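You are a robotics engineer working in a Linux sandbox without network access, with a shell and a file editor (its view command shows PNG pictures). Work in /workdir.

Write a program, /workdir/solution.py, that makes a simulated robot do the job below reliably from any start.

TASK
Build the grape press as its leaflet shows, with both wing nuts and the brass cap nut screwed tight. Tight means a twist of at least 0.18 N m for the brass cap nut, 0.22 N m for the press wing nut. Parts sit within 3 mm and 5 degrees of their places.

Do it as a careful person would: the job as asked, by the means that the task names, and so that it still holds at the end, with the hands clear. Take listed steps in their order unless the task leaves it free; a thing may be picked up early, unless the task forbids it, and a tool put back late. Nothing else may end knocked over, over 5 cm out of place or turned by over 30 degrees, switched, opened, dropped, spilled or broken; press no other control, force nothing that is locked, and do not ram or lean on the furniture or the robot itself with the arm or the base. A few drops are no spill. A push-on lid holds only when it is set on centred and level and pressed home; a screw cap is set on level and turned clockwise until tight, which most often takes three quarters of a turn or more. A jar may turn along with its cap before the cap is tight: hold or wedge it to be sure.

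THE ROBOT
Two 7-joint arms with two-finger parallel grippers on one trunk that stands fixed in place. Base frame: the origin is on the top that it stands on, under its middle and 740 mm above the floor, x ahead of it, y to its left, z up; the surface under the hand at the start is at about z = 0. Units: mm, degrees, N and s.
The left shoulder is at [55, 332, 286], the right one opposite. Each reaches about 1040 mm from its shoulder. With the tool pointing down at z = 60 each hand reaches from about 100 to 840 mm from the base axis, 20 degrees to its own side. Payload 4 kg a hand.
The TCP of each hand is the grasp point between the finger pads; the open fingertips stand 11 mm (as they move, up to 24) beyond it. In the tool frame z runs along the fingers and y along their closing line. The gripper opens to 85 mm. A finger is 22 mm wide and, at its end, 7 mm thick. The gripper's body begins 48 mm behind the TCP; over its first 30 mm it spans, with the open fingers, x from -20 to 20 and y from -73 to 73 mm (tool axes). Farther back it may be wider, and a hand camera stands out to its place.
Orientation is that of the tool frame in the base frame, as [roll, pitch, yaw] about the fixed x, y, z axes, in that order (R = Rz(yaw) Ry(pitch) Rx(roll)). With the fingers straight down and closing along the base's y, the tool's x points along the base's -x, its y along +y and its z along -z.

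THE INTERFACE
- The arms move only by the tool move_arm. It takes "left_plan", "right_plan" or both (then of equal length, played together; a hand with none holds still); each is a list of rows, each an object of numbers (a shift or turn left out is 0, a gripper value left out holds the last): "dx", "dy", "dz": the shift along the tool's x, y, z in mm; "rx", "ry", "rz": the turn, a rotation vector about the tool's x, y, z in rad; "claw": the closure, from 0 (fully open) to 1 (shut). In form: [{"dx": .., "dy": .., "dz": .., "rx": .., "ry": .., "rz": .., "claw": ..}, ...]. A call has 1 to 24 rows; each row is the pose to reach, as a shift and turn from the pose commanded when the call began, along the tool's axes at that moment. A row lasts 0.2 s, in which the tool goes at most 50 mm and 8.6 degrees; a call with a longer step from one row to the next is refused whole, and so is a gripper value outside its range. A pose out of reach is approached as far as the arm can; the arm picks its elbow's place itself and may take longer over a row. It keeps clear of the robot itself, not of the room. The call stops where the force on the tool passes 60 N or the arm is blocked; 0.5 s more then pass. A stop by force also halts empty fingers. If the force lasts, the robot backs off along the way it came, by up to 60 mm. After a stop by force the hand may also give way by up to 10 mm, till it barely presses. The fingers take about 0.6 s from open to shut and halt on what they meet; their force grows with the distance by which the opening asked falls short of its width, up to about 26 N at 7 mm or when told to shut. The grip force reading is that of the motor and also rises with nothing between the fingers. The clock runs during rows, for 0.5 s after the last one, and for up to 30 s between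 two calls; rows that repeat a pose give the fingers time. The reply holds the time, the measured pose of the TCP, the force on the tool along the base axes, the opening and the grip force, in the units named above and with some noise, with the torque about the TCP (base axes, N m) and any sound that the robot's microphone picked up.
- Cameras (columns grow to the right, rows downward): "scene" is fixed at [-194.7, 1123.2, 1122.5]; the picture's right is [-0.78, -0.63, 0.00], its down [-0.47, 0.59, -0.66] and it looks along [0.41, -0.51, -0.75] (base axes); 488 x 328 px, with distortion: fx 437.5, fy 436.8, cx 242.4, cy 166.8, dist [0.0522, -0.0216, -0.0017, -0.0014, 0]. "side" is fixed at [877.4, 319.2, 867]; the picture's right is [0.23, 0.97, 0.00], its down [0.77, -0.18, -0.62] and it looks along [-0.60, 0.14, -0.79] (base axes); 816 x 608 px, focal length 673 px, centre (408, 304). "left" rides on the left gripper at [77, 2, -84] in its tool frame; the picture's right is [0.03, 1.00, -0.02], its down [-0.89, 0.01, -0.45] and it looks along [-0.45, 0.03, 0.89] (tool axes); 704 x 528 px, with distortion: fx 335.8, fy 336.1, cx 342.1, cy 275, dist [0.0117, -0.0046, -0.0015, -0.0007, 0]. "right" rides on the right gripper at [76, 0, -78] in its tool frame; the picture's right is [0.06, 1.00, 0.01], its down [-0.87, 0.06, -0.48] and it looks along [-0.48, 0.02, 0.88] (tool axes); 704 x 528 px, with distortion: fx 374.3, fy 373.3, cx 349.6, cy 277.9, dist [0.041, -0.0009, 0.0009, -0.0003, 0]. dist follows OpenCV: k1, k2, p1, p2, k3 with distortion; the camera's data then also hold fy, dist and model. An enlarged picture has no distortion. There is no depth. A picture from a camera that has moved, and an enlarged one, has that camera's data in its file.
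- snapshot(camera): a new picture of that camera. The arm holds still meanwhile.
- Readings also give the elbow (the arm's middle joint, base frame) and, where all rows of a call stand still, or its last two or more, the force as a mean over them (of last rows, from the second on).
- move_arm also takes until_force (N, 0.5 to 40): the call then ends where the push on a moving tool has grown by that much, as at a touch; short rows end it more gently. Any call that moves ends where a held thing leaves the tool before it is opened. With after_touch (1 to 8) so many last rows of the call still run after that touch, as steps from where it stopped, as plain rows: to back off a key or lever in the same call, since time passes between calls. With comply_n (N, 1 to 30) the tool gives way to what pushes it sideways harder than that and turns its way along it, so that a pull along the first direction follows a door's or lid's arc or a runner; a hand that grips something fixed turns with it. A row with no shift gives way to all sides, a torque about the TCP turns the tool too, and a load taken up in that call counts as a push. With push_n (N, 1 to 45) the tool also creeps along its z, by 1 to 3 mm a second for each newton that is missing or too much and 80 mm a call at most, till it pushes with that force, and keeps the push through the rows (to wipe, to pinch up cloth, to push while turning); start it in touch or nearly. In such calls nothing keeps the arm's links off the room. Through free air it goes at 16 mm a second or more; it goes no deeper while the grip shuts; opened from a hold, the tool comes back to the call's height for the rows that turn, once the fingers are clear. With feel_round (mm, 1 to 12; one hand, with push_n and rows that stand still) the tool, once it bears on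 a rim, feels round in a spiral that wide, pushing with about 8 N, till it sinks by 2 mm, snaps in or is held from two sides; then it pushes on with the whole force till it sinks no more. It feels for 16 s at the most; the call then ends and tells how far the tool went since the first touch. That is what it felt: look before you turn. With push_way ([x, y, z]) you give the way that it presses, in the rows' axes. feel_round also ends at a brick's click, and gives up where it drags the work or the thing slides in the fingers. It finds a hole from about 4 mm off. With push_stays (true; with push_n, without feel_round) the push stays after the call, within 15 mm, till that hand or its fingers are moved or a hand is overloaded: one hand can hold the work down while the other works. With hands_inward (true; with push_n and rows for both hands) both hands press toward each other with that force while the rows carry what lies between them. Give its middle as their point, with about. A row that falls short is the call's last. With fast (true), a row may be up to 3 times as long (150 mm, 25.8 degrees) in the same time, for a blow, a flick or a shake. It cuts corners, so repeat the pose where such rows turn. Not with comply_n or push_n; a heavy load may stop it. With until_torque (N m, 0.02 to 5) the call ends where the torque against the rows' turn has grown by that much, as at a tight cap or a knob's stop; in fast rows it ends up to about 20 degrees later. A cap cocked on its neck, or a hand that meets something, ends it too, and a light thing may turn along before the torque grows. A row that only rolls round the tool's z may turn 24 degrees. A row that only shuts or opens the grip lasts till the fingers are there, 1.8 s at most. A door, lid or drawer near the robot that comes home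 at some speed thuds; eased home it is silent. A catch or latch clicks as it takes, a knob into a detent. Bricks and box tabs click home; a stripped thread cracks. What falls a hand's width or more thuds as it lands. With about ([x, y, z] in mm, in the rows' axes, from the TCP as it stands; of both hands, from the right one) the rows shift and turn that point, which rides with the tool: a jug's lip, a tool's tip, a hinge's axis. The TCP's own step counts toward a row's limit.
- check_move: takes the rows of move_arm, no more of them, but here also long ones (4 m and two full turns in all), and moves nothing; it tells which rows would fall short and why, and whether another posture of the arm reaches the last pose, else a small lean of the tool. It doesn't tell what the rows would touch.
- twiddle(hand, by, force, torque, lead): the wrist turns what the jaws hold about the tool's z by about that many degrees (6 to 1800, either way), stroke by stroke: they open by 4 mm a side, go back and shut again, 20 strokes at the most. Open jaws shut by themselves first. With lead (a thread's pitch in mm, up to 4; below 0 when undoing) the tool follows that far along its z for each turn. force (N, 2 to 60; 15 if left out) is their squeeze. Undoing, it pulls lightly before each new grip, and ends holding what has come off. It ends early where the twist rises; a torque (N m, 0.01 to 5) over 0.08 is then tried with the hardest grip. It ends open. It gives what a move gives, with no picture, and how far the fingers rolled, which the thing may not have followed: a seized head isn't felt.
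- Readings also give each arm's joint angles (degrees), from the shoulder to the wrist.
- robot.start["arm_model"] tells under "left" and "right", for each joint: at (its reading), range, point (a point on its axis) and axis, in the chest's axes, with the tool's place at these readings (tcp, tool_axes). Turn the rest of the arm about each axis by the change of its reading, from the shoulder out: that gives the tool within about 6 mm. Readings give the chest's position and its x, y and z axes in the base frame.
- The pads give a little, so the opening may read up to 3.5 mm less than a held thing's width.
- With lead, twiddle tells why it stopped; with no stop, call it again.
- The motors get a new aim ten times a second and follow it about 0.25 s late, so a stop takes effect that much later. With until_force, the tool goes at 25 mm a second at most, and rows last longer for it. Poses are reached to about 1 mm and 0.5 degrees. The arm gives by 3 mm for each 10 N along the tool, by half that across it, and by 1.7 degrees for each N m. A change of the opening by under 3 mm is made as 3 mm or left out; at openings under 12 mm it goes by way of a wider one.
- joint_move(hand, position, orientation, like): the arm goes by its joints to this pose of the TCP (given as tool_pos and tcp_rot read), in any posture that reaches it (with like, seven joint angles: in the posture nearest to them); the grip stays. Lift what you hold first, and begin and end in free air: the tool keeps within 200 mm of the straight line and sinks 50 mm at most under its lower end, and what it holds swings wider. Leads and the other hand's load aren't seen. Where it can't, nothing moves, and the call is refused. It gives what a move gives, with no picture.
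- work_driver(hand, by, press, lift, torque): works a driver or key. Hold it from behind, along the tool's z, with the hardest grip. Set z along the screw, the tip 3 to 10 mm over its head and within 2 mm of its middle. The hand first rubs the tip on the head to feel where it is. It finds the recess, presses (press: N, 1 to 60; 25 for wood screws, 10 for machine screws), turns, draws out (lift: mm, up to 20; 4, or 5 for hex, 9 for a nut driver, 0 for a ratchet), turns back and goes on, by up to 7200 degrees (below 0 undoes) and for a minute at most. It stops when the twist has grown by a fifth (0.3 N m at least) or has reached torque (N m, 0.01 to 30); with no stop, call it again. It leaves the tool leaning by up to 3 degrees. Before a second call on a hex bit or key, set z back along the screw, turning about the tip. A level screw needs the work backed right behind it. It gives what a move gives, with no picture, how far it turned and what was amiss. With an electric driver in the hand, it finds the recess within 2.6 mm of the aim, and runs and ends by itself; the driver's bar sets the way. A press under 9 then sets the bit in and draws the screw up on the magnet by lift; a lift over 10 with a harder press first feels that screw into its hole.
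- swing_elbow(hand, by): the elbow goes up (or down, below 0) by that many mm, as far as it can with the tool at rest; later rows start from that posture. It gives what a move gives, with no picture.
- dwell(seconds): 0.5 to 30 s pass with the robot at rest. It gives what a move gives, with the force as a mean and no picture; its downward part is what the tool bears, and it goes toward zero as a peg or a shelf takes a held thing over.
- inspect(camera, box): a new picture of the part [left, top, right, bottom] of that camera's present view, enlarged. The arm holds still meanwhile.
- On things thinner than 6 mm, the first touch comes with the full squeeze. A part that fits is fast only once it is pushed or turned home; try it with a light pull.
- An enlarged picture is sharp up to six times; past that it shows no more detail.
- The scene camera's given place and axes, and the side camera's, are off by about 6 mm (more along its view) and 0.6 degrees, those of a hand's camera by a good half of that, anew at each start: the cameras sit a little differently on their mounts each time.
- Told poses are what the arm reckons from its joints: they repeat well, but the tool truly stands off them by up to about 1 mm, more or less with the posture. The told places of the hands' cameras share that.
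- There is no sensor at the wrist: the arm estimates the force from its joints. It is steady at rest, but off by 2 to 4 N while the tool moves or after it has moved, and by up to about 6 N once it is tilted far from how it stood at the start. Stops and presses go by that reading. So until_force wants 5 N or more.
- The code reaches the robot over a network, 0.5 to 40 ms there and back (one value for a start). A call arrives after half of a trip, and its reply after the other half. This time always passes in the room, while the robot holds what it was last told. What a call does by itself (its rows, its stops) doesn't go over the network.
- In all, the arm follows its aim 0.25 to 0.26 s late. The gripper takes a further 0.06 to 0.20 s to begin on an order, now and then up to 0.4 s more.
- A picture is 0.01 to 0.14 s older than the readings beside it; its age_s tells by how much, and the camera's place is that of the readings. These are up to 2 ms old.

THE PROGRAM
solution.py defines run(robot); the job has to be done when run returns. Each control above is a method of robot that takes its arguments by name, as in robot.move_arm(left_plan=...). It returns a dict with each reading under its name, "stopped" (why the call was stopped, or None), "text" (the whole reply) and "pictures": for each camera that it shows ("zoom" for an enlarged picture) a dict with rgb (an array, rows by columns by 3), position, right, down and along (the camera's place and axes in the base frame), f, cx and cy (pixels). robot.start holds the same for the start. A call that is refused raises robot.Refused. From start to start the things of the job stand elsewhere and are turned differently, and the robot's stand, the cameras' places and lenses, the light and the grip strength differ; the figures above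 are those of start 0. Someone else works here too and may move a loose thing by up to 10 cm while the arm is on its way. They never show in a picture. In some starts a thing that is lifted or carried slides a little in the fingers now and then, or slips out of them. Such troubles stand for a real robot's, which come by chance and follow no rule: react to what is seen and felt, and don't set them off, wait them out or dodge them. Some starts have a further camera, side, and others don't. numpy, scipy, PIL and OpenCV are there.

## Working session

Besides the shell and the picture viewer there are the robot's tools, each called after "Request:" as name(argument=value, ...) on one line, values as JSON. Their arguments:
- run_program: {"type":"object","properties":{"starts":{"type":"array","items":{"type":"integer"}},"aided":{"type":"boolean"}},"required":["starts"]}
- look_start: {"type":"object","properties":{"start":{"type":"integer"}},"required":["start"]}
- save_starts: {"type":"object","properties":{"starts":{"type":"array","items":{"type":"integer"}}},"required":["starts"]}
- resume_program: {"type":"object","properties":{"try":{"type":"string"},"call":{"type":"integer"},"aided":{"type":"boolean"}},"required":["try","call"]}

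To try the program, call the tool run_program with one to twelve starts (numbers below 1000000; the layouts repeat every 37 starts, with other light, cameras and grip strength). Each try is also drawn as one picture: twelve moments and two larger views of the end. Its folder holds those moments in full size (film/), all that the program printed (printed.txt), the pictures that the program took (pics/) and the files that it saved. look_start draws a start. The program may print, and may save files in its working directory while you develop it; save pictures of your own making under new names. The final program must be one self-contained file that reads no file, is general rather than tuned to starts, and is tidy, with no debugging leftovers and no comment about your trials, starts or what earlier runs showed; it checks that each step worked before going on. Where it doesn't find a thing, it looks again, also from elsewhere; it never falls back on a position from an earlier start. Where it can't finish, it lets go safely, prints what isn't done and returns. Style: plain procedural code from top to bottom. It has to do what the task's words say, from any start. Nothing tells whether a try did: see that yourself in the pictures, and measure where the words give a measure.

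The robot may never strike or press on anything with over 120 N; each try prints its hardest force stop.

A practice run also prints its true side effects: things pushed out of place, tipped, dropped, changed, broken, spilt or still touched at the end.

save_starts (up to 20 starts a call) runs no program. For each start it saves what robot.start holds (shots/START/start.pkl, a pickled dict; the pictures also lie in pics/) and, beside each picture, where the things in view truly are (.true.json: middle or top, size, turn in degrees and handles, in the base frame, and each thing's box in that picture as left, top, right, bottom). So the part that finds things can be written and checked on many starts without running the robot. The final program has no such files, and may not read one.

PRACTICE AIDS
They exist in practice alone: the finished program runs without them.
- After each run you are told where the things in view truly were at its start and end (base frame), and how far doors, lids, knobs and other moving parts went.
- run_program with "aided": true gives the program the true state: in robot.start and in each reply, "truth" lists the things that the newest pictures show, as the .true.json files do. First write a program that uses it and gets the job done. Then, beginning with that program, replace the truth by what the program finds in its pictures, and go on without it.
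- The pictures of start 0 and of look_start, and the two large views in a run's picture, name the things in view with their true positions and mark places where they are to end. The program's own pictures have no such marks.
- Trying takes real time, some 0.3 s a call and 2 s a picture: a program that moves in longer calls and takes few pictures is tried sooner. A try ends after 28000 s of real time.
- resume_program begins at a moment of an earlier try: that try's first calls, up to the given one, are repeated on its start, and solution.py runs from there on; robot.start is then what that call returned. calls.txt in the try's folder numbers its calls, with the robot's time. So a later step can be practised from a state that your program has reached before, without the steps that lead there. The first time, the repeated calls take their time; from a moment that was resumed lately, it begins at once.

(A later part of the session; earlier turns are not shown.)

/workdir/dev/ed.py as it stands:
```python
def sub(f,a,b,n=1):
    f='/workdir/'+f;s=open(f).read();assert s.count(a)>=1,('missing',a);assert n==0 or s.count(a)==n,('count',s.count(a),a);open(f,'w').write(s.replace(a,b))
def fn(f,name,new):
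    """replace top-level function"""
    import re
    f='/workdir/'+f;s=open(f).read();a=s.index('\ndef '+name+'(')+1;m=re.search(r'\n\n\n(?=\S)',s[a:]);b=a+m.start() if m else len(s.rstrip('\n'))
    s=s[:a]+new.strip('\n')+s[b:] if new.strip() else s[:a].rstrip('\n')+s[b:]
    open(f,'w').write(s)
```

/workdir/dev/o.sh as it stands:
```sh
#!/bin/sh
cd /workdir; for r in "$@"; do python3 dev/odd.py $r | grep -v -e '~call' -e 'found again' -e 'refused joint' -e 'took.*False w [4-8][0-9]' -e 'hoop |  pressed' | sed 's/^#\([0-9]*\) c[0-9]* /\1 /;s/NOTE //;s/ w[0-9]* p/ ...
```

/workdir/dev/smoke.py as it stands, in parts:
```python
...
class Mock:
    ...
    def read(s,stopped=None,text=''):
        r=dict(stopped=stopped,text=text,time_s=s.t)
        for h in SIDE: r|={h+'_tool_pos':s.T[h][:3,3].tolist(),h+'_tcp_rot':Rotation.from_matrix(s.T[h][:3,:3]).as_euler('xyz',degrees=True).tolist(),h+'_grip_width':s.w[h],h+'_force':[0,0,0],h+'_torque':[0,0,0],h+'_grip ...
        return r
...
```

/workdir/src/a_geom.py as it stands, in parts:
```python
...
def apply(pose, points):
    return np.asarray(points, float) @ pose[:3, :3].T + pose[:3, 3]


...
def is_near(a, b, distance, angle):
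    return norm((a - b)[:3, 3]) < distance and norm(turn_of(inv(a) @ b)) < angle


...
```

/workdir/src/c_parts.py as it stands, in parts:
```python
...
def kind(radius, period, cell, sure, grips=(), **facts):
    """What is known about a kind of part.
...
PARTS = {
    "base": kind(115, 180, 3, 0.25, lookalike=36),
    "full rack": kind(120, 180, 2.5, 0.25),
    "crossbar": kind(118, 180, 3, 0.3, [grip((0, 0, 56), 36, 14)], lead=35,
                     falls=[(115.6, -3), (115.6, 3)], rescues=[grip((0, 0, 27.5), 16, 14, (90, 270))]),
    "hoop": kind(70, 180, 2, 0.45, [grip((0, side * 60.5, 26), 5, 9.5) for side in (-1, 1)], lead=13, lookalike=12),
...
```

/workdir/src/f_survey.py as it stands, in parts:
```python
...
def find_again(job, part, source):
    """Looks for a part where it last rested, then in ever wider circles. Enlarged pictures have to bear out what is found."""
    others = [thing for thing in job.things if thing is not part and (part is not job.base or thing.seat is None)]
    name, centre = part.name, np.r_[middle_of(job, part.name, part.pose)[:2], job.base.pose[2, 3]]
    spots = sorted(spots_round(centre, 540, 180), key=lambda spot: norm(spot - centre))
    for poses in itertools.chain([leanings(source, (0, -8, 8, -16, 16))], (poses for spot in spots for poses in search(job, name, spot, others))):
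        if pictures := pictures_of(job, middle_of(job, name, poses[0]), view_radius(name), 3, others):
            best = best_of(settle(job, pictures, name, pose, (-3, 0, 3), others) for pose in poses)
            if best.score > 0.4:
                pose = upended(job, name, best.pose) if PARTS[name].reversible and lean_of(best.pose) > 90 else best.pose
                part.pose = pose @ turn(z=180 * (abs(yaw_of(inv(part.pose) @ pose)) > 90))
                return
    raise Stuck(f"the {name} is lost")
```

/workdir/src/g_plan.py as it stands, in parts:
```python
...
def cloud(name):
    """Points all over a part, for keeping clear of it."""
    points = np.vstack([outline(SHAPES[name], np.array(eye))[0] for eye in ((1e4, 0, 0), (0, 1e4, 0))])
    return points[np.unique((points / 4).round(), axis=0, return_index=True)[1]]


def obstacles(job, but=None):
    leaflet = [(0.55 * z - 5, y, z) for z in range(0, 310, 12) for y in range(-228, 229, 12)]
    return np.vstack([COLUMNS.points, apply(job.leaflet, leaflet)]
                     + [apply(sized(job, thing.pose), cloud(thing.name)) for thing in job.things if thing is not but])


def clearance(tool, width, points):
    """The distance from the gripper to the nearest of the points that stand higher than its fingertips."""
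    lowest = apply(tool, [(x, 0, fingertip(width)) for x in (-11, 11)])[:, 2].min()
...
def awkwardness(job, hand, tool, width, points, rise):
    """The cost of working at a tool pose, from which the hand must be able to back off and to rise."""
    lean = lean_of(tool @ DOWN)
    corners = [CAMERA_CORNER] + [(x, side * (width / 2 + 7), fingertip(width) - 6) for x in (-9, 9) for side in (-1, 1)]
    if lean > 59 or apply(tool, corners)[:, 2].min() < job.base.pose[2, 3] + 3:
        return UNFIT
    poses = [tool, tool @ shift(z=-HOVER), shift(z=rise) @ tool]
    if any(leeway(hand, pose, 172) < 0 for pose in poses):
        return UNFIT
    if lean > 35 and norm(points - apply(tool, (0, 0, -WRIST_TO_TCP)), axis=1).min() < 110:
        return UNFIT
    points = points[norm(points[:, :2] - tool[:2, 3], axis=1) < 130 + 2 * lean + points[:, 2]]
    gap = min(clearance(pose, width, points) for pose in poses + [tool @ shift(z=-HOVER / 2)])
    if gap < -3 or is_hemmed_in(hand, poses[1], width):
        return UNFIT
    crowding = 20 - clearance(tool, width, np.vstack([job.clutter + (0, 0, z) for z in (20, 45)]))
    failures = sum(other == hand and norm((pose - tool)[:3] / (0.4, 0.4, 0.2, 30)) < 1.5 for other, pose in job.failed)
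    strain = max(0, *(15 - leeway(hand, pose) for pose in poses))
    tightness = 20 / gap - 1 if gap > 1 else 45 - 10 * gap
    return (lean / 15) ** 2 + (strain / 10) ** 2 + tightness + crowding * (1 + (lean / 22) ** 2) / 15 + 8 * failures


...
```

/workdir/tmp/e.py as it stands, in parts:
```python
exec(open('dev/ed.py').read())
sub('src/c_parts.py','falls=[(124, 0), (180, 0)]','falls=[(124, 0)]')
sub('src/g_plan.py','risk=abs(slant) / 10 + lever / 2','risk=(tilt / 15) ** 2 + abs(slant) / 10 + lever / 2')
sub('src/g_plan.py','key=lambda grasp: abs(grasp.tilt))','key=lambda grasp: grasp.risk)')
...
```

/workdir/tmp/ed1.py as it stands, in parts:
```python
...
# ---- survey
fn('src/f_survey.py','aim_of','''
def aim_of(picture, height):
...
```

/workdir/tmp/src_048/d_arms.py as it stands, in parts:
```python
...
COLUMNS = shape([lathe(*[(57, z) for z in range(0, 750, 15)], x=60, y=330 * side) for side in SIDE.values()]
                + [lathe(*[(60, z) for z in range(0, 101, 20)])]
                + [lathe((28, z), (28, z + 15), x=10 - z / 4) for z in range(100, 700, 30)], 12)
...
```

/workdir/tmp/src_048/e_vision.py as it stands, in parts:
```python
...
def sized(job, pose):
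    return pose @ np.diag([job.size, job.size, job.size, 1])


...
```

Request:
run_program(starts=[85,86,87,88,91,92])

```text
start 85: the program ran to its end; ended at 1399 s after 524 calls; force stops 0; side effects: none; picture: runs/052_start85/film.png
truly, at the start (base frame, mm): grape press base middle [392.0, 326.0, 89.0], turned -96.0 degrees; strainer disc middle [493.0, 75.0, 9.0], turned 157.0 degrees; oak stave middle [681.0, 656.0, 54.0], turned 3.0 degrees; oak stave middle [682.0, 616.0, 54.0], turned -179.0 degrees; oak stave middle [683.0, 577.0, 54.0], turned 2.0 degrees; oak stave middle [684.0, 537.0, 54.0], turned 179.0 degrees; oak stave middle [685.0, 498.0, 54.0], turned 2.0 degrees; oak stave middle [619.0, 654.0, 54.0], turned 2.0 degrees; oak stave middle [620.0, 614.0, 54.0], turned 2.0 degrees; oak stave middle [621.0, 575.0, 54.0], turned 3.0 degrees; oak stave middle [622.0, 535.0, 54.0], turned 2.0 degrees; oak stave middle [623.0, 496.0, 54.0], turned 2.0 degrees; basket hoop middle [333.0, 54.0, 13.0], turned 161.0 degrees; press crossbar middle [358.0, 606.0, 45.0], turned 145.0 degrees; spindle handle middle [546.0, 308.0, 4.0], turned 43.0 degrees; thick washer middle [190.0, 257.0, 1.0], turned -156.0 degrees
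truly, at the end (base frame, mm): grape press base middle [392.0, 326.0, 89.0], turned -96.0 degrees; strainer disc middle [402.0, 325.0, 37.0], turned 171.0 degrees; oak stave middle [681.0, 656.0, 54.0], turned 3.0 degrees; oak stave middle [396.0, 271.0, 73.0], turned -6.0 degrees; oak stave middle [348.0, 314.0, 73.0], turned -78.0 degrees; oak stave middle [408.0, 379.0, 73.0], turned 174.0 degrees; oak stave middle [685.0, 498.0, 54.0], turned 2.0 degrees; oak stave middle [619.0, 654.0, 54.0], turned 2.0 degrees; oak stave middle [620.0, 614.0, 54.0], turned 2.0 degrees; oak stave middle [621.0, 575.0, 54.0], turned 3.0 degrees; oak stave middle [622.0, 535.0, 54.0], turned 2.0 degrees; oak stave middle [623.0, 496.0, 54.0], turned 2.0 degrees; basket hoop middle [333.0, 54.0, 13.0], turned 161.0 degrees; press crossbar middle [224.0, 460.0, 20.0], turned 85.0 degrees; spindle handle middle [546.0, 308.0, 4.0], turned 43.0 degrees; thick washer middle [190.0, 257.0, 1.0], turned -156.0 degrees

start 86: the program ran to its end; ended at 1495 s after 540 calls; force stops 0; side effects: none; picture: runs/052_start86/film.png
truly, at the start (base frame, mm): grape press base middle [402.0, 314.0, 85.0], turned -117.0 degrees; strainer disc middle [287.0, 71.0, 6.0], turned -108.0 degrees; oak stave middle [701.0, 600.0, 51.0], turned -26.0 degrees; oak stave middle [685.0, 564.0, 51.0], turned -23.0 degrees; oak stave middle [670.0, 529.0, 51.0], turned -23.0 degrees; oak stave middle [655.0, 493.0, 51.0], turned -23.0 degrees; oak stave middle [640.0, 457.0, 51.0], turned -23.0 degrees; oak stave middle [645.0, 624.0, 51.0], turned -23.0 degrees; oak stave middle [629.0, 588.0, 51.0], turned 156.0 degrees; oak stave middle [614.0, 553.0, 51.0], turned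 -23.0 degrees; oak stave middle [599.0, 517.0, 51.0], turned -23.0 degrees; oak stave middle [567.0, 470.0, 51.0], turned -23.0 degrees; basket hoop middle [459.0, 109.0, 10.0], turned -91.0 degrees; press crossbar middle [405.0, 552.0, 42.0], turned -161.0 degrees; spindle handle middle [560.0, 273.0, 2.0], turned 95.0 degrees; thick washer middle [118.0, 149.0, -1.0], turned -176.0 degrees
truly, at the end (base frame, mm): grape press base middle [402.0, 314.0, 85.0], turned -117.0 degrees; strainer disc middle [411.0, 309.0, 34.0], turned 5.0 degrees; oak stave middle [701.0, 600.0, 51.0], turned -26.0 degrees; oak stave middle [685.0, 564.0, 51.0], turned -23.0 degrees; oak stave middle [670.0, 529.0, 51.0], turned -23.0 degrees; oak stave middle [655.0, 493.0, 51.0], turned -23.0 degrees; oak stave middle [640.0, 457.0, 51.0], turned -23.0 degrees; oak stave middle [645.0, 624.0, 51.0], turned -23.0 degrees; oak stave middle [358.0, 318.0, 69.0], turned -99.0 degrees; oak stave middle [387.0, 261.0, 69.0], turned 153.0 degrees; oak stave middle [599.0, 517.0, 51.0], turned -23.0 degrees; oak stave middle [436.0, 360.0, 69.0], turned 153.0 degrees; basket hoop middle [459.0, 109.0, 10.0], turned -91.0 degrees; press crossbar middle [371.0, 632.0, 42.0], turned 33.0 degrees; spindle handle middle [560.0, 273.0, 2.0], turned 95.0 degrees; thick washer middle [118.0, 149.0, -1.0], turned -176.0 degrees

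start 87: the program ran to its end; ended at 1772 s after 509 calls; force stops 0; side effects: none; picture: runs/052_start87/film.png
truly, at the start (base frame, mm): grape press base middle [382.0, 442.0, 97.0], turned -87.0 degrees; strainer disc middle [220.0, 246.0, 12.0], turned -17.0 degrees; oak stave middle [245.0, 703.0, 60.0], turned 82.0 degrees; oak stave middle [287.0, 697.0, 60.0], turned 82.0 degrees; oak stave middle [328.0, 691.0, 60.0], turned 82.0 degrees; oak stave middle [370.0, 685.0, 60.0], turned 82.0 degrees; oak stave middle [411.0, 679.0, 60.0], turned 82.0 degrees; oak stave middle [236.0, 638.0, 60.0], turned 82.0 degrees; oak stave middle [277.0, 632.0, 60.0], turned 82.0 degrees; oak stave middle [319.0, 626.0, 60.0], turned 82.0 degrees; oak stave middle [360.0, 620.0, 60.0], turned 82.0 degrees; oak stave middle [402.0, 614.0, 60.0], turned 82.0 degrees; basket hoop middle [497.0, 238.0, 16.0], turned 78.0 degrees; press crossbar middle [652.0, 668.0, 50.0], turned 70.0 degrees; spindle handle middle [524.0, 418.0, 7.0], turned 70.0 degrees; thick washer middle [337.0, 98.0, 4.0], turned 42.0 degrees
truly, at the end (base frame, mm): grape press base middle [383.0, 442.0, 97.0], turned -87.0 degrees; strainer disc middle [393.0, 442.0, 42.0], turned 25.0 degrees; oak stave middle [396.0, 385.0, 80.0], turned -177.0 degrees; oak stave middle [286.0, 697.0, 60.0], turned 82.0 degrees; oak stave middle [328.0, 691.0, 60.0], turned 82.0 degrees; oak stave middle [370.0, 685.0, 60.0], turned 82.0 degrees; oak stave middle [390.0, 500.0, 80.0], turned 3.0 degrees; oak stave middle [236.0, 638.0, 60.0], turned 82.0 degrees; oak stave middle [277.0, 632.0, 60.0], turned 82.0 degrees; oak stave middle [319.0, 626.0, 60.0], turned 82.0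 degrees; oak stave middle [388.0, 670.0, 24.0], turned -84.0 degrees; oak stave middle [286.0, 482.0, 5.0], turned 155.0 degrees; basket hoop middle [497.0, 238.0, 16.0], turned 78.0 degrees; press crossbar middle [194.0, 165.0, 23.0], turned 52.0 degrees; spindle handle middle [544.0, 407.0, 7.0], turned 43.0 degrees; thick washer middle [337.0, 98.0, 4.0], turned 42.0 degrees

start 88: the program ran to its end; ended at 1759 s after 622 calls; force stops 0; side effects: none; picture: runs/052_start88/film.png
truly, at the start (base frame, mm): grape press base middle [368.0, 127.0, 92.0], turned -126.0 degrees; strainer disc middle [303.0, -92.0, 7.0], turned 68.0 degrees; oak stave middle [659.0, 464.0, 54.0], turned 7.0 degrees; oak stave middle [664.0, 423.0, 54.0], turned 7.0 degrees; oak stave middle [669.0, 381.0, 54.0], turned 7.0 degrees; oak stave middle [671.0, 358.0, 54.0], turned -174.0 degrees; oak stave middle [679.0, 299.0, 54.0], turned 7.0 degrees; oak stave middle [594.0, 456.0, 54.0], turned 7.0 degrees; oak stave middle [599.0, 415.0, 54.0], turned 7.0 degrees; oak stave middle [604.0, 373.0, 54.0], turned 7.0 degrees; oak stave middle [609.0, 332.0, 54.0], turned 7.0 degrees; oak stave middle [614.0, 291.0, 54.0], turned 7.0 degrees; basket hoop middle [149.0, 138.0, 11.0], turned 5.0 degrees; press crossbar middle [431.0, 351.0, 45.0], turned -33.0 degrees; spindle handle middle [578.0, 129.0, 2.0], turned 78.0 degrees; thick washer middle [139.0, -93.0, -1.0], turned 7.0 degrees
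truly, at the end (base frame, mm): grape press base middle [368.0, 127.0, 92.0], turned -126.0 degrees; strainer disc middle [377.0, 121.0, 36.0], turned 52.0 degrees; oak stave middle [659.0, 464.0, 54.0], turned 7.0 degrees; oak stave middle [664.0, 423.0, 54.0], turned 7.0 degrees; oak stave middle [669.0, 381.0, 54.0], turned 7.0 degrees; oak stave middle [322.0, 139.0, 74.0], turned -108.0 degrees; oak stave middle [342.0, 74.0, 74.0], turned -36.0 degrees; oak stave middle [594.0, 456.0, 54.0], turned 7.0 degrees; oak stave middle [599.0, 415.0, 54.0], turned 7.0 degrees; oak stave middle [604.0, 373.0, 54.0], turned 7.0 degrees; oak stave middle [609.0, 332.0, 54.0], turned 7.0 degrees; oak stave middle [410.0, 167.0, 74.0], turned 144.0 degrees; basket hoop middle [149.0, 138.0, 11.0], turned 5.0 degrees; press crossbar middle [377.0, 120.0, 159.0], turned 54.0 degrees; spindle handle middle [578.0, 129.0, 2.0], turned 78.0 degrees; thick washer middle [139.0, -93.0, -1.0], turned 7.0 degrees

start 91: the program ran to its end; ended at 1604 s after 553 calls; force stops 0; side effects: none; picture: runs/052_start91/film.png
truly, at the start (base frame, mm): grape press base middle [294.0, -93.0, 84.0], turned -90.0 degrees; strainer disc middle [-2.0, -141.0, 2.0], turned 116.0 degrees; oak stave middle [525.0, 197.0, 48.0], turned -52.0 degrees; oak stave middle [494.0, 172.0, 48.0], turned -52.0 degrees; oak stave middle [462.0, 147.0, 48.0], turned -52.0 degrees; oak stave middle [431.0, 122.0, 48.0], turned -52.0 degrees; oak stave middle [399.0, 97.0, 48.0], turned 131.0 degrees; oak stave middle [486.0, 247.0, 48.0], turned -55.0 degrees; oak stave middle [455.0, 222.0, 48.0], turned -52.0 degrees; oak stave middle [423.0, 197.0, 48.0], turned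 -52.0 degrees; oak stave middle [391.0, 172.0, 48.0], turned -52.0 degrees; oak stave middle [360.0, 147.0, 48.0], turned -52.0 degrees; basket hoop middle [396.0, -340.0, 6.0], turned 177.0 degrees; press crossbar middle [154.0, 172.0, 39.0], turned -149.0 degrees; spindle handle middle [485.0, -137.0, -3.0], turned 104.0 degrees; thick washer middle [212.0, -334.0, -6.0], turned -157.0 degrees
truly, at the end (base frame, mm): grape press base middle [294.0, -93.0, 84.0], turned -90.0 degrees; strainer disc middle [305.0, -93.0, 31.0], turned 56.0 degrees; oak stave middle [304.0, -40.0, 67.0], turned -180.0 degrees; oak stave middle [305.0, -148.0, 67.0], turned -180.0 degrees; oak stave middle [272.0, -138.0, 67.0], turned 144.0 degrees; oak stave middle [428.0, 120.0, 48.0], turned -52.0 degrees; oak stave middle [399.0, 97.0, 48.0], turned 131.0 degrees; oak stave middle [486.0, 247.0, 48.0], turned -55.0 degrees; oak stave middle [455.0, 222.0, 48.0], turned -52.0 degrees; oak stave middle [423.0, 197.0, 48.0], turned -52.0 degrees; oak stave middle [392.0, 172.0, 48.0], turned -52.0 degrees; oak stave middle [360.0, 147.0, 48.0], turned -52.0 degrees; basket hoop middle [396.0, -340.0, 6.0], turned 177.0 degrees; press crossbar middle [185.0, 6.0, 24.0], turned -7.0 degrees; spindle handle middle [485.0, -137.0, -3.0], turned 104.0 degrees; thick washer middle [212.0, -334.0, -6.0], turned -157.0 degrees

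start 92: the program ran to its end; ended at 1632 s after 559 calls; force stops 0; side effects: none; picture: runs/052_start92/film.png
truly, at the start (base frame, mm): grape press base middle [231.0, -60.0, 94.0], turned 172.0 degrees; strainer disc middle [288.0, -215.0, 10.0], turned -106.0 degrees; oak stave middle [100.0, 192.0, 57.0], turned 108.0 degrees; oak stave middle [139.0, 205.0, 57.0], turned 108.0 degrees; oak stave middle [179.0, 217.0, 57.0], turned 108.0 degrees; oak stave middle [218.0, 230.0, 57.0], turned 108.0 degrees; oak stave middle [275.0, 246.0, 57.0], turned 106.0 degrees; oak stave middle [120.0, 130.0, 57.0], turned 108.0 degrees; oak stave middle [159.0, 143.0, 57.0], turned -72.0 degrees; oak stave middle [198.0, 155.0, 57.0], turned 111.0 degrees; oak stave middle [238.0, 168.0, 57.0], turned 105.0 degrees; oak stave middle [277.0, 180.0, 57.0], turned -71.0 degrees; basket hoop middle [465.0, -314.0, 14.0], turned -125.0 degrees; press crossbar middle [258.0, 343.0, 48.0], turned 172.0 degrees; spindle handle middle [426.0, -36.0, 5.0], turned -112.0 degrees; thick washer middle [457.0, -123.0, 2.0], turned -31.0 degrees
truly, at the end (base frame, mm): grape press base middle [231.0, -60.0, 94.0], turned 172.0 degrees; strainer disc middle [230.0, -71.0, 39.0], turned 176.0 degrees; oak stave middle [85.0, 190.0, 57.0], turned 109.0 degrees; oak stave middle [124.0, 203.0, 57.0], turned 109.0 degrees; oak stave middle [163.0, 217.0, 57.0], turned 109.0 degrees; oak stave middle [199.0, 238.0, 58.0], turned 109.0 degrees; oak stave middle [286.0, -78.0, 76.0], turned -98.0 degrees; oak stave middle [173.0, -63.0, 76.0], turned 83.0 degrees; oak stave middle [205.0, -122.0, 76.0], turned 155.0 degrees; oak stave middle [181.0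, 154.0, 57.0], turned 109.0 degrees; oak stave middle [220.0, 169.0, 57.0], turned 109.0 degrees; oak stave middle [321.0, 173.0, 19.0], turned -101.0 degrees; basket hoop middle [465.0, -314.0, 14.0], turned -125.0 degrees; press crossbar middle [461.0, 309.0, 21.0], turned 3.0 degrees; spindle handle middle [426.0, -36.0, 5.0], turned -112.0 degrees; thick washer middle [457.0, -123.0, 2.0], turned -31.0 degrees
```

```bash
cd /workdir && for s in 85 86 87 88 91 92; do echo == $s; awk '/^#4/,0' runs/052_start$s/printed.txt | grep -e TAKE -e 'took.*False' -e GAVE -e DRAG -e 'NOTE search' -e '!send' -e 'sight.*False' -e short | grep -v INJ | sed 's/\[t[0-9]* w[0-9]* /[/;s/crossbar //;s/!send c[0-9]* t[0-9.]* //;s/NOTE //;s/\/1.0//g;s/\.[0-9] / /g' | tr -s ' ' | cut -c1-125 | head -17; done
```

```text
== 85
[p131] TAKE (358 605 -2 y-35 l0.0) left cost 0 w 34 tilt 0 (358 605 60 y-35 l0.0) -> (402 324 168 y83 l0.0)
[p136] search [358. 606.] p133 0.03 [357 609 40] L0
[p143] search [379. 491.] p136 0.66/0 [370 533 41] L0 p140 0.73 [371 533 41] L0
[p143] TAKE (370 533 -2 y-36 l0.1) left cost 0 w 34 tilt 0 (370 532 60 y143 l0.1) -> (402 324 168 y-96 l0.0)
[p148] search [370. 533.] p145 0.01 [370 528 40] L0
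[p155] search [383. 449.] p148 0.61/0 [228 460 20] L115 p152 0.57 [228 460 21] L115
 GAVE UP the is out of reach
== 86
[p123] TAKE (406 550 -3 y19 l0.0) left cost 0 w 33 tilt 0 (406 550 58 y19 l0.0) -> (411 309 164 y63 l0.0)
[p128] search [405. 552.] p125 0.03 [407 552 38] L0
[p132] search [411. 374.] p128 0.10/0 [392 411 19] L116
[p136] search [591. 374.] p132 0.20/0 [721 316 65] L111
[p140] search [231. 374.] p136 0.10/0 [114 276 18] L116
[p144] search [411. 194.] p140 0.10/0 [481 62 19] L116
[p151] search [411. 554.] p144 0.50 [376 587 18] L116 p148 0.51 [375 587 21] L116
[p151] TAKE (381 549 39 y10 l64.4) left cost 26 w 15 tilt -32 (376 578 37 y-79 l32.0) -> (381 600 45 y109 l53.7)
 short -0 [-0 -0.1]
[p156] search [385. 550.] p153 0.03 [367 588 19] L116
 GAVE UP dev: too many searches
== 87
[p117] TAKE (651 666 -0 y70 l0.1) left cost 0 w 36 tilt 0 (651 666 65 y70 l0.1) -> (392 442 180 y93 l0.0)
 sight p119 False 0.13 sh 0.93 [ 5 -0 -0.1] [-1 1. -2.9]
[p123] search [651. 667.] p120 0.01 [650 668 45] L0
[p127] search [392. 442.] p123 0.08/0 [329 422 24] L116
[p131] search [212. 442.] p127 0.11/0 [306 544 24] L116
[p135] search [392. 262.] p131 0.11/0 [389 44 26] L116
[p139] search [392. 622.] p135 0.10/0 [215 740 25] L116
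[p146] search [572. 442.] p139 0.48/0 [593 494 24] L116 p143 0.43 [593 494 23] L116
[p146] TAKE (553 483 42 y102 l64.3) left cost 57 w 16 tilt 20 (581 490 40 y12 l20.0) -> (181 174 43 y-36 l20.2)
 short -0 [-0 0.2]
[p151] search [554. 484.] p148 0.02 [595 495 25] L116
 GAVE UP dev: too many searches
== 88
[p109] TAKE (431 349 -4 y-32 l0.0) left cost 0 w 36 tilt 0 (431 349 60 y-32 l0.0) -> (376 120 175 y53 l0.0)
[p114] search [432. 350.] p111 0.01 [433 349 41] L0
[p121] search [390. 172.] p114 0.61/0 [335 325 18] L116 p118 0.54 [336 324 20] L116
[p121] TAKE (374 313 39 y75 l64.3) right cost 57 w 16 tilt 20 (347 320 38 y165 l20.0) -> (337 352 39 y-145 l20.2)
 short -0 [-0 -0.1]
[p126] search [376. 313.] p123 0.06 [333 318 21] L116
[p133] search [326. 345.] p126 0.52 [326 345 19] L116 p130 0.49 [326 345 18] L116
[p133] TAKE (359 368 37 y126 l64.2) right cost 38 w 16 tilt -32 (334 350 35 y36 l32.0) -> (411 380 48 y-55 l53.8)
 short -0 [-0 -0.2]
[p138] search [360. 369.] p135 0.01 [324 357 21] L116
[p145] search [401. 395.] p138 0.68 [422 355 42] L0 p142 0.71 [422 354 42] L0
[p145] TAKE (422 354 -3 y36 l0.1) left cost 0 w 36 tilt 0 (422 354 62 y36 l0.1) -> (376 120 175 y53 l0.0)
[p150] search [421. 355.] p147 0.04 [418 350 41] L0
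[p157] search [399. 237.] p150 0.63/0 [414 321 42] L0 p154 0.71 [414 321 42] L0
[p157] TAKE (413 320 -3 y46 l0.1) left cost 0 w 36 tilt 0 (413 321 62 y-133 l0.1) -> (376 120 175 y-126 l0.0)
 short -0 [ 0 -0.7]
== 91
[p131] TAKE (153 173 -9 y30 l0.1) right cost 0 w 34 tilt 0 (153 173 53 y30 l0.1) -> (303 -92 164 y90 l0.0)
[p136] search [154. 172.] p133 0.01 [152 165 34] L0
[p143] search [300. -52.] p136 0.37/0 [184 4 25] L103 p140 0.39 [184 4 24] L104
[p150] search [120. -52.] p143 0.43/0 [184 4 23] L103 p147 0.37 [184 4 25] L104
[p154] search [ 300. -232.] p150 0.08/0 [ 287 -449 15] L116
[p161] search [300. 128.] p154 0.40/0 [184 4 24] L103 p158 0.39 [184 4 24] L104
[p165] search [480. -52.] p161 0.12/0 [536 40 14] L116
 GAVE UP dev: too many searches
== 92
[p127] TAKE (255 344 -1 y-7 l0.1) right cost 0 w 35 tilt 0 (255 344 63 y172 l0.1) -> (228 -71 176 y-7 l0.0)
[p132] search [258. 343.] p129 0.02 [245 342 43] L0
[p139] search [245. 209.] p132 0.41/0 [461 312 22] L116 p136 0.37 [460 312 20] L116
[p146] search [425. 209.] p139 0.37/0 [460 312 22] L115 p143 0.37 [459 312 22] L116
[p150] search [ 65. 209.] p146 0.08/0 [197 137 23] L116
[p154] search [245. 29.] p150 0.11/0 [64 45 23] L116
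[p158] search [245. 389.] p154 0.14/0 [190 450 22] L116
 GAVE UP dev: too many searches
```

```bash
cd /workdir && cat > dev/q.sh <<'E'
#!/bin/sh
# dev/q.sh RUN fromstep tostep
cd /workdir; awk "/^#$2 /,/^#$3 /" runs/$1/printed.txt | grep -e '^#' -e TAKE -e 'took.*False' -e GAVE -e DRAG -e 'NOTE search' -e '!send' -e 'sight.*False' -e short -e CRASH -e Error | grep -v INJ | sed 's/\[t[0-9]* w[0-9]* /[/;s/!send c[0-9]* t[0-9.]* //;s/NOTE //;s/\/1.0//g;s/\.[0-9] / /g' | tr -s ' ' | cut -c1-${W:-135}
E
chmod +x dev/q.sh; dev/q.sh 052_start87 1 4 | head -44; dev/q.sh 052_start92 1 4 | head -44; grep -c DRAG runs/052_*/printed.txt
```

```text
#1 call 119 stave
[p55] TAKE stave (361 618 9 y81 l1.2) left cost 0 w 28 tilt 0 (359 619 105 y-8 l1.2) -> (389 499 125 y-87 l0.0)
[p60] search [359. 619.] p57 0.10/0 [362 630 64] L17
[p67] search [367. 599.] p60 0.25/0 [388 670 16] L90 p64 0.50 [387 669 24] L89
[p67] TAKE stave (411 677 9 y81 l0.5) left cost 0 w 28 tilt 0 (410 678 105 y-8 l0.5) -> (389 499 125 y-87 l0.0)
 short -0 [ 0 -0.3]
#2 call 181 stave
[p73] TAKE stave (244 701 9 y82 l0.4) left cost 0 w 28 tilt 0 (244 702 105 y172 l0.4) -> (395 384 125 y93 l0.0)
[p78] search [247. 702.] p75 0.12/0 [241 702 49] L0
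[p85] search [344. 497.] p78 0.47/0 [411 556 14] L90 p82 0.49/0 [412 556 13] L90
[p85] DRAG cost 77 tilt 20 [412. 556. 13.] [511. 539. 13.]
[p88] search [553. 512.] p85 0.58 [511 539 13] L90
[p88] TAKE stave (469 565 13 y45 l90.0) left cost 20 w 10 tilt -32 (516 535 26 y147 l32.0) -> (589 353 55 y-102 l58.0)
 short 2 [ 0 -0.5]
[p91] TAKE stave (592 364 -0 y74 l0.9) left cost 0 w 28 tilt 0 (593 366 95 y-15 l0.9) -> (395 384 125 y93 l0.0)
 short -1 [ 0 -0.4]
#3 call 283 stave
[p97] TAKE stave (402 612 9 y81 l0.9) left cost 1 w 10 tilt 10 (401 615 106 y81 l10.2) -> (337 423 126 y111 l10.0)
 sight p99 False 0.23 sh 0.99 [-2 -0 0. ] [-0 -0 -2.4]
[p103] search [400. 610.] p100 0.07/0 [397 600 49] L0
[p110] search [338. 421.] p103 0.51 [285 481 4] L90 p107 0.53 [285 481 5] L90
[p110] TAKE stave (306 525 5 y154 l90.0) right cost 49 w 28 tilt -32 (267 444 26 y64 l32.0) -> (593 346 89 y-85 l58.0)
 right 8 until_force row 3: touch (258 428 56 y64 l31.9) 
 took t1022 False w 14 0 [1.7, 0.7, -1.9]
[p111] TAKE stave (307 526 4 y154 l90.0) right cost 59 w 28 tilt 32 (269 445 26 y-115 l32.0) -> (593 346 89 y94 l58.0)
 right 8 until_force row 3: touch (258 428 55 y-115 l32.2) 
 took t1074 False w 13 0 [2.1, 0.9, -1.0]
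[p112] TAKE stave (306 526 3 y154 l90.1) right cost 56 w 28 tilt -32 (268 445 25 y64 l32.0) -> (593 345 88 y-85 l58.1)
 right 8 until_force row 3: touch (259 429 57 y64 l32.0) 
 took t1123 False w 14 0 [1.5, 0.5, -1.6]
[p113] TAKE stave (306 526 4 y154 l90.1) right cost 62 w 28 tilt 32 (268 445 25 y-115 l32.0) -> (593 345 89 y94 l58.1)
 right 8 until_force row 3: touch (259 429 57 y-115 l32.0) 
 took t1173 False w 14 0 [2.2, 1.0, -1.0]
[p114] TAKE stave (307 526 3 y154 l90.2) right cost 65 w 28 tilt -32 (268 446 25 y64 l32.0) -> (593 344 88 y-85 l58.2)
 right 8 until_force row 3: touch (259 429 56 y64 l31.6) 
 took t1223 False w 13 0 [0.3, 0.3, -0.2]
[p115] TAKE stave (307 526 4 y154 l90.2) right cost 73 w 28 tilt 32 (268 445 25 y-115 l32.0) -> (593 345 89 y94 l58.2)
 right 8 until_force row 3: touch (260 428 56 y-115 l31.6) 
 took t1272 False w 13 0 [3.8, 0.4, 0.1]
[p116] TAKE stave (306 526 3 y154 l90.2) right cost 73 w 28 tilt -32 (268 446 25 y64 l32.0) -> (593 344 88 y-85 l58.2)
 right 8 until_force row 3: touch (261 429 57 y64 l32.0) 
 took t1322 False w 14 0 [2.0, -0.6, -1.0]
[p117] DRAG cost 76 tilt -20 [286. 482. 4.] [252. 388. 4.]
 GAVE UP dev: too many drags
#1 call 95 stave
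[p38] TAKE stave (118 128 8 y-71 l0.7) right cost 0 w 27 tilt 0 (119 129 102 y-161 l0.7) -> (172 -64 122 y-7 l0.0)
[p43] search [121. 130.] p40 0.18/0 [118 144 58] L21
[p50] search [241. 0.] p43 0.33 [211 81 6] L90 p47 0.42 [212 80 14] L93
[p50] TAKE stave (194 125 10 y-158 l86.6) left cost 46 w 27 tilt 10 (212 78 30 y-68 l10.0) -> (404 102 23 y-58 l10.2)
 short 0 [-0 -0.1]
[p55] search [194. 126.] p52 0.09/0 [211 85 2] L90
[p62] search [404. 103.] p55 0.72 [403 103 4] L90 p59 0.60 [403 103 4] L90
[p62] TAKE stave (377 144 4 y-148 l90.0) right cost 18 w 27 tilt -40 (406 96 24 y121 l40.0) -> (411 84 54 y-68 l50.0)
 took t561 False w 14 0 [1.5, -0.4, -3.3]
[p64] TAKE stave (429 60 3 y-148 l90.0) right cost 18 w 27 tilt -40 (399 108 24 y-58 l40.0) -> (411 84 54 y-68 l50.0)
 sight p64 False 0.06 sh 1.00 [-15 -0 6.8] [ 0. -2 -0. ]
[p68] search [429. 61.] p65 0.03 [413 109 3] L90
[p75] search [403. 103.] p68 0.58 [389 162 4] L90 p72 0.53 [389 163 3] L90
 took t670 False w 57 0 [-0.9, -0.6, 1.0]
[p75] TAKE stave (365 205 2 y-150 l90.0) right cost 18 w 27 tilt -48 (394 153 23 y119 l48.0) -> (410 84 57 y-70 l42.0)
 short -1 [ 0 -0.3]
[p78] TAKE stave (404 102 -1 y17 l0.9) right cost 0 w 27 tilt 0 (403 104 92 y107 l0.9) -> (172 -64 122 y-7 l0.0)
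 short -1 [0 0.6]
#2 call 273 stave
[p84] TAKE stave (274 245 7 y-74 l0.2) right cost 0 w 27 tilt 0 (274 246 102 y-164 l0.2) -> (284 -78 122 y172 l0.0)
 sight p86 False 0.13 sh 0.94 [-0 -0 0.1] [-4 -1. 2.1]
[p90] search [276. 247.] p87 0.06/0 [268 252 47] L0
[p97] search [284. -79.] p90 0.54 [273 -69 56] L89 p94 0.52 [273 -68 53] L88
[p97] TAKE stave (262 -116 54 y-12 l91.9) left cost 39 w 27 tilt -40 (278 -46 70 y-102 l40.0) -> (363 93 68 y55 l51.9)
 short 2 [-0. -0.]
[p100] TAKE stave (351 76 -2 y149 l1.7) left cost 0 w 27 tilt 0 (350 74 92 y-120 l1.7) -> (284 -78 122 y172 l0.0)
 short -1 [ 0 -0. ]
#3 call 364 stave
[p106] TAKE stave (158 141 7 y-72 l0.3) right cost 1 w 27 tilt 0 (158 142 102 y-162 l0.3) -> (204 -122 122 y64 l0.0)
[p111] search [161. 144.] p108 0.23/0 [157 157 57] L21
[p118] search [246. 86.] p111 0.54 [281 71 3] L90 p115 0.57 [281 70 4] L90
[p118] TAKE stave (251 109 4 y-143 l90.0) right cost 24 w 27 tilt -32 (283 67 25 y126 l32.0) -> (381 -192 51 y-83 l58.0)
 short 0 [-0 0.1]
[p121] TAKE stave (378 -171 -2 y4 l1.0) left cost 0 w 10 tilt 0 (378 -169 93 y-175 l1.0) -> (204 -122 122 y-25 l0.0)
 short 0 [0 0.3]
#4 call 465 crossbar
runs/052_start85/printed.txt:0
runs/052_start86/printed.txt:0
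runs/052_start87/printed.txt:2
runs/052_start88/printed.txt:4
runs/052_start91/printed.txt:0
runs/052_start92/printed.txt:0
```

```bash
cd /workdir && python3 - <<'E'
exec(open('dev/ed.py').read())
sub('src/c_parts.py','"crossbar": kind(118, 180, 3, 0.3,','"crossbar": kind(118, 180, 3, 0.26,')
sub('src/f_survey.py','if best.score > 0.4:','if best.score > min(0.4, PARTS[name].sure + 0.08):')
fn('src/g_plan.py','obstacles','''
def obstacles(job, but=None):
    """Points on all that a hand must keep clear of. The base's spout may be on either side."""
    leaflet = [(0.55 * z - 5, y, z) for z in range(0, 310, 12) for y in range(-228, 229, 12)]
    spouts = [(x, side * y, z) for x in range(-14, 15, 4) for y in range(88, 109, 4) for z in (26, 37) for side in (-1, 1)]
    return np.vstack([COLUMNS.points, apply(job.leaflet, leaflet), apply(sized(job, job.base.pose), spouts)]
                     + [apply(sized(job, thing.pose), cloud(thing.name)) for thing in job.things if thing is not but])
''')
sub('src/g_plan.py','''    failures = sum(other == hand and norm((pose - tool)[:3] / (0.4, 0.4, 0.2, 30)) < 1.5 for other, pose in job.failed)
''','''    failures = sum(4 + 8 * (other == hand and is_near(pose, tool, 30, 25)) for other, pose in job.failed if norm((pose - tool)[:3, 3]) < 20)
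''')
sub('src/g_plan.py',' + 8 * failures',' + failures')
E
cp -r src tmp/src_052; ./mk.sh dev/x_log.py && timeout 300 python3 dev/smoke.py 041_start19 2>&1 | grep -v '^ *$' | tail -2 | cut -c1-200
```

```text
1790 solution.py
   tight True rose to the torque asked for
   sight p122 True 0.60 sh 1.00 [ 0. -0.  0.] [ 0.  0. -0.]
```

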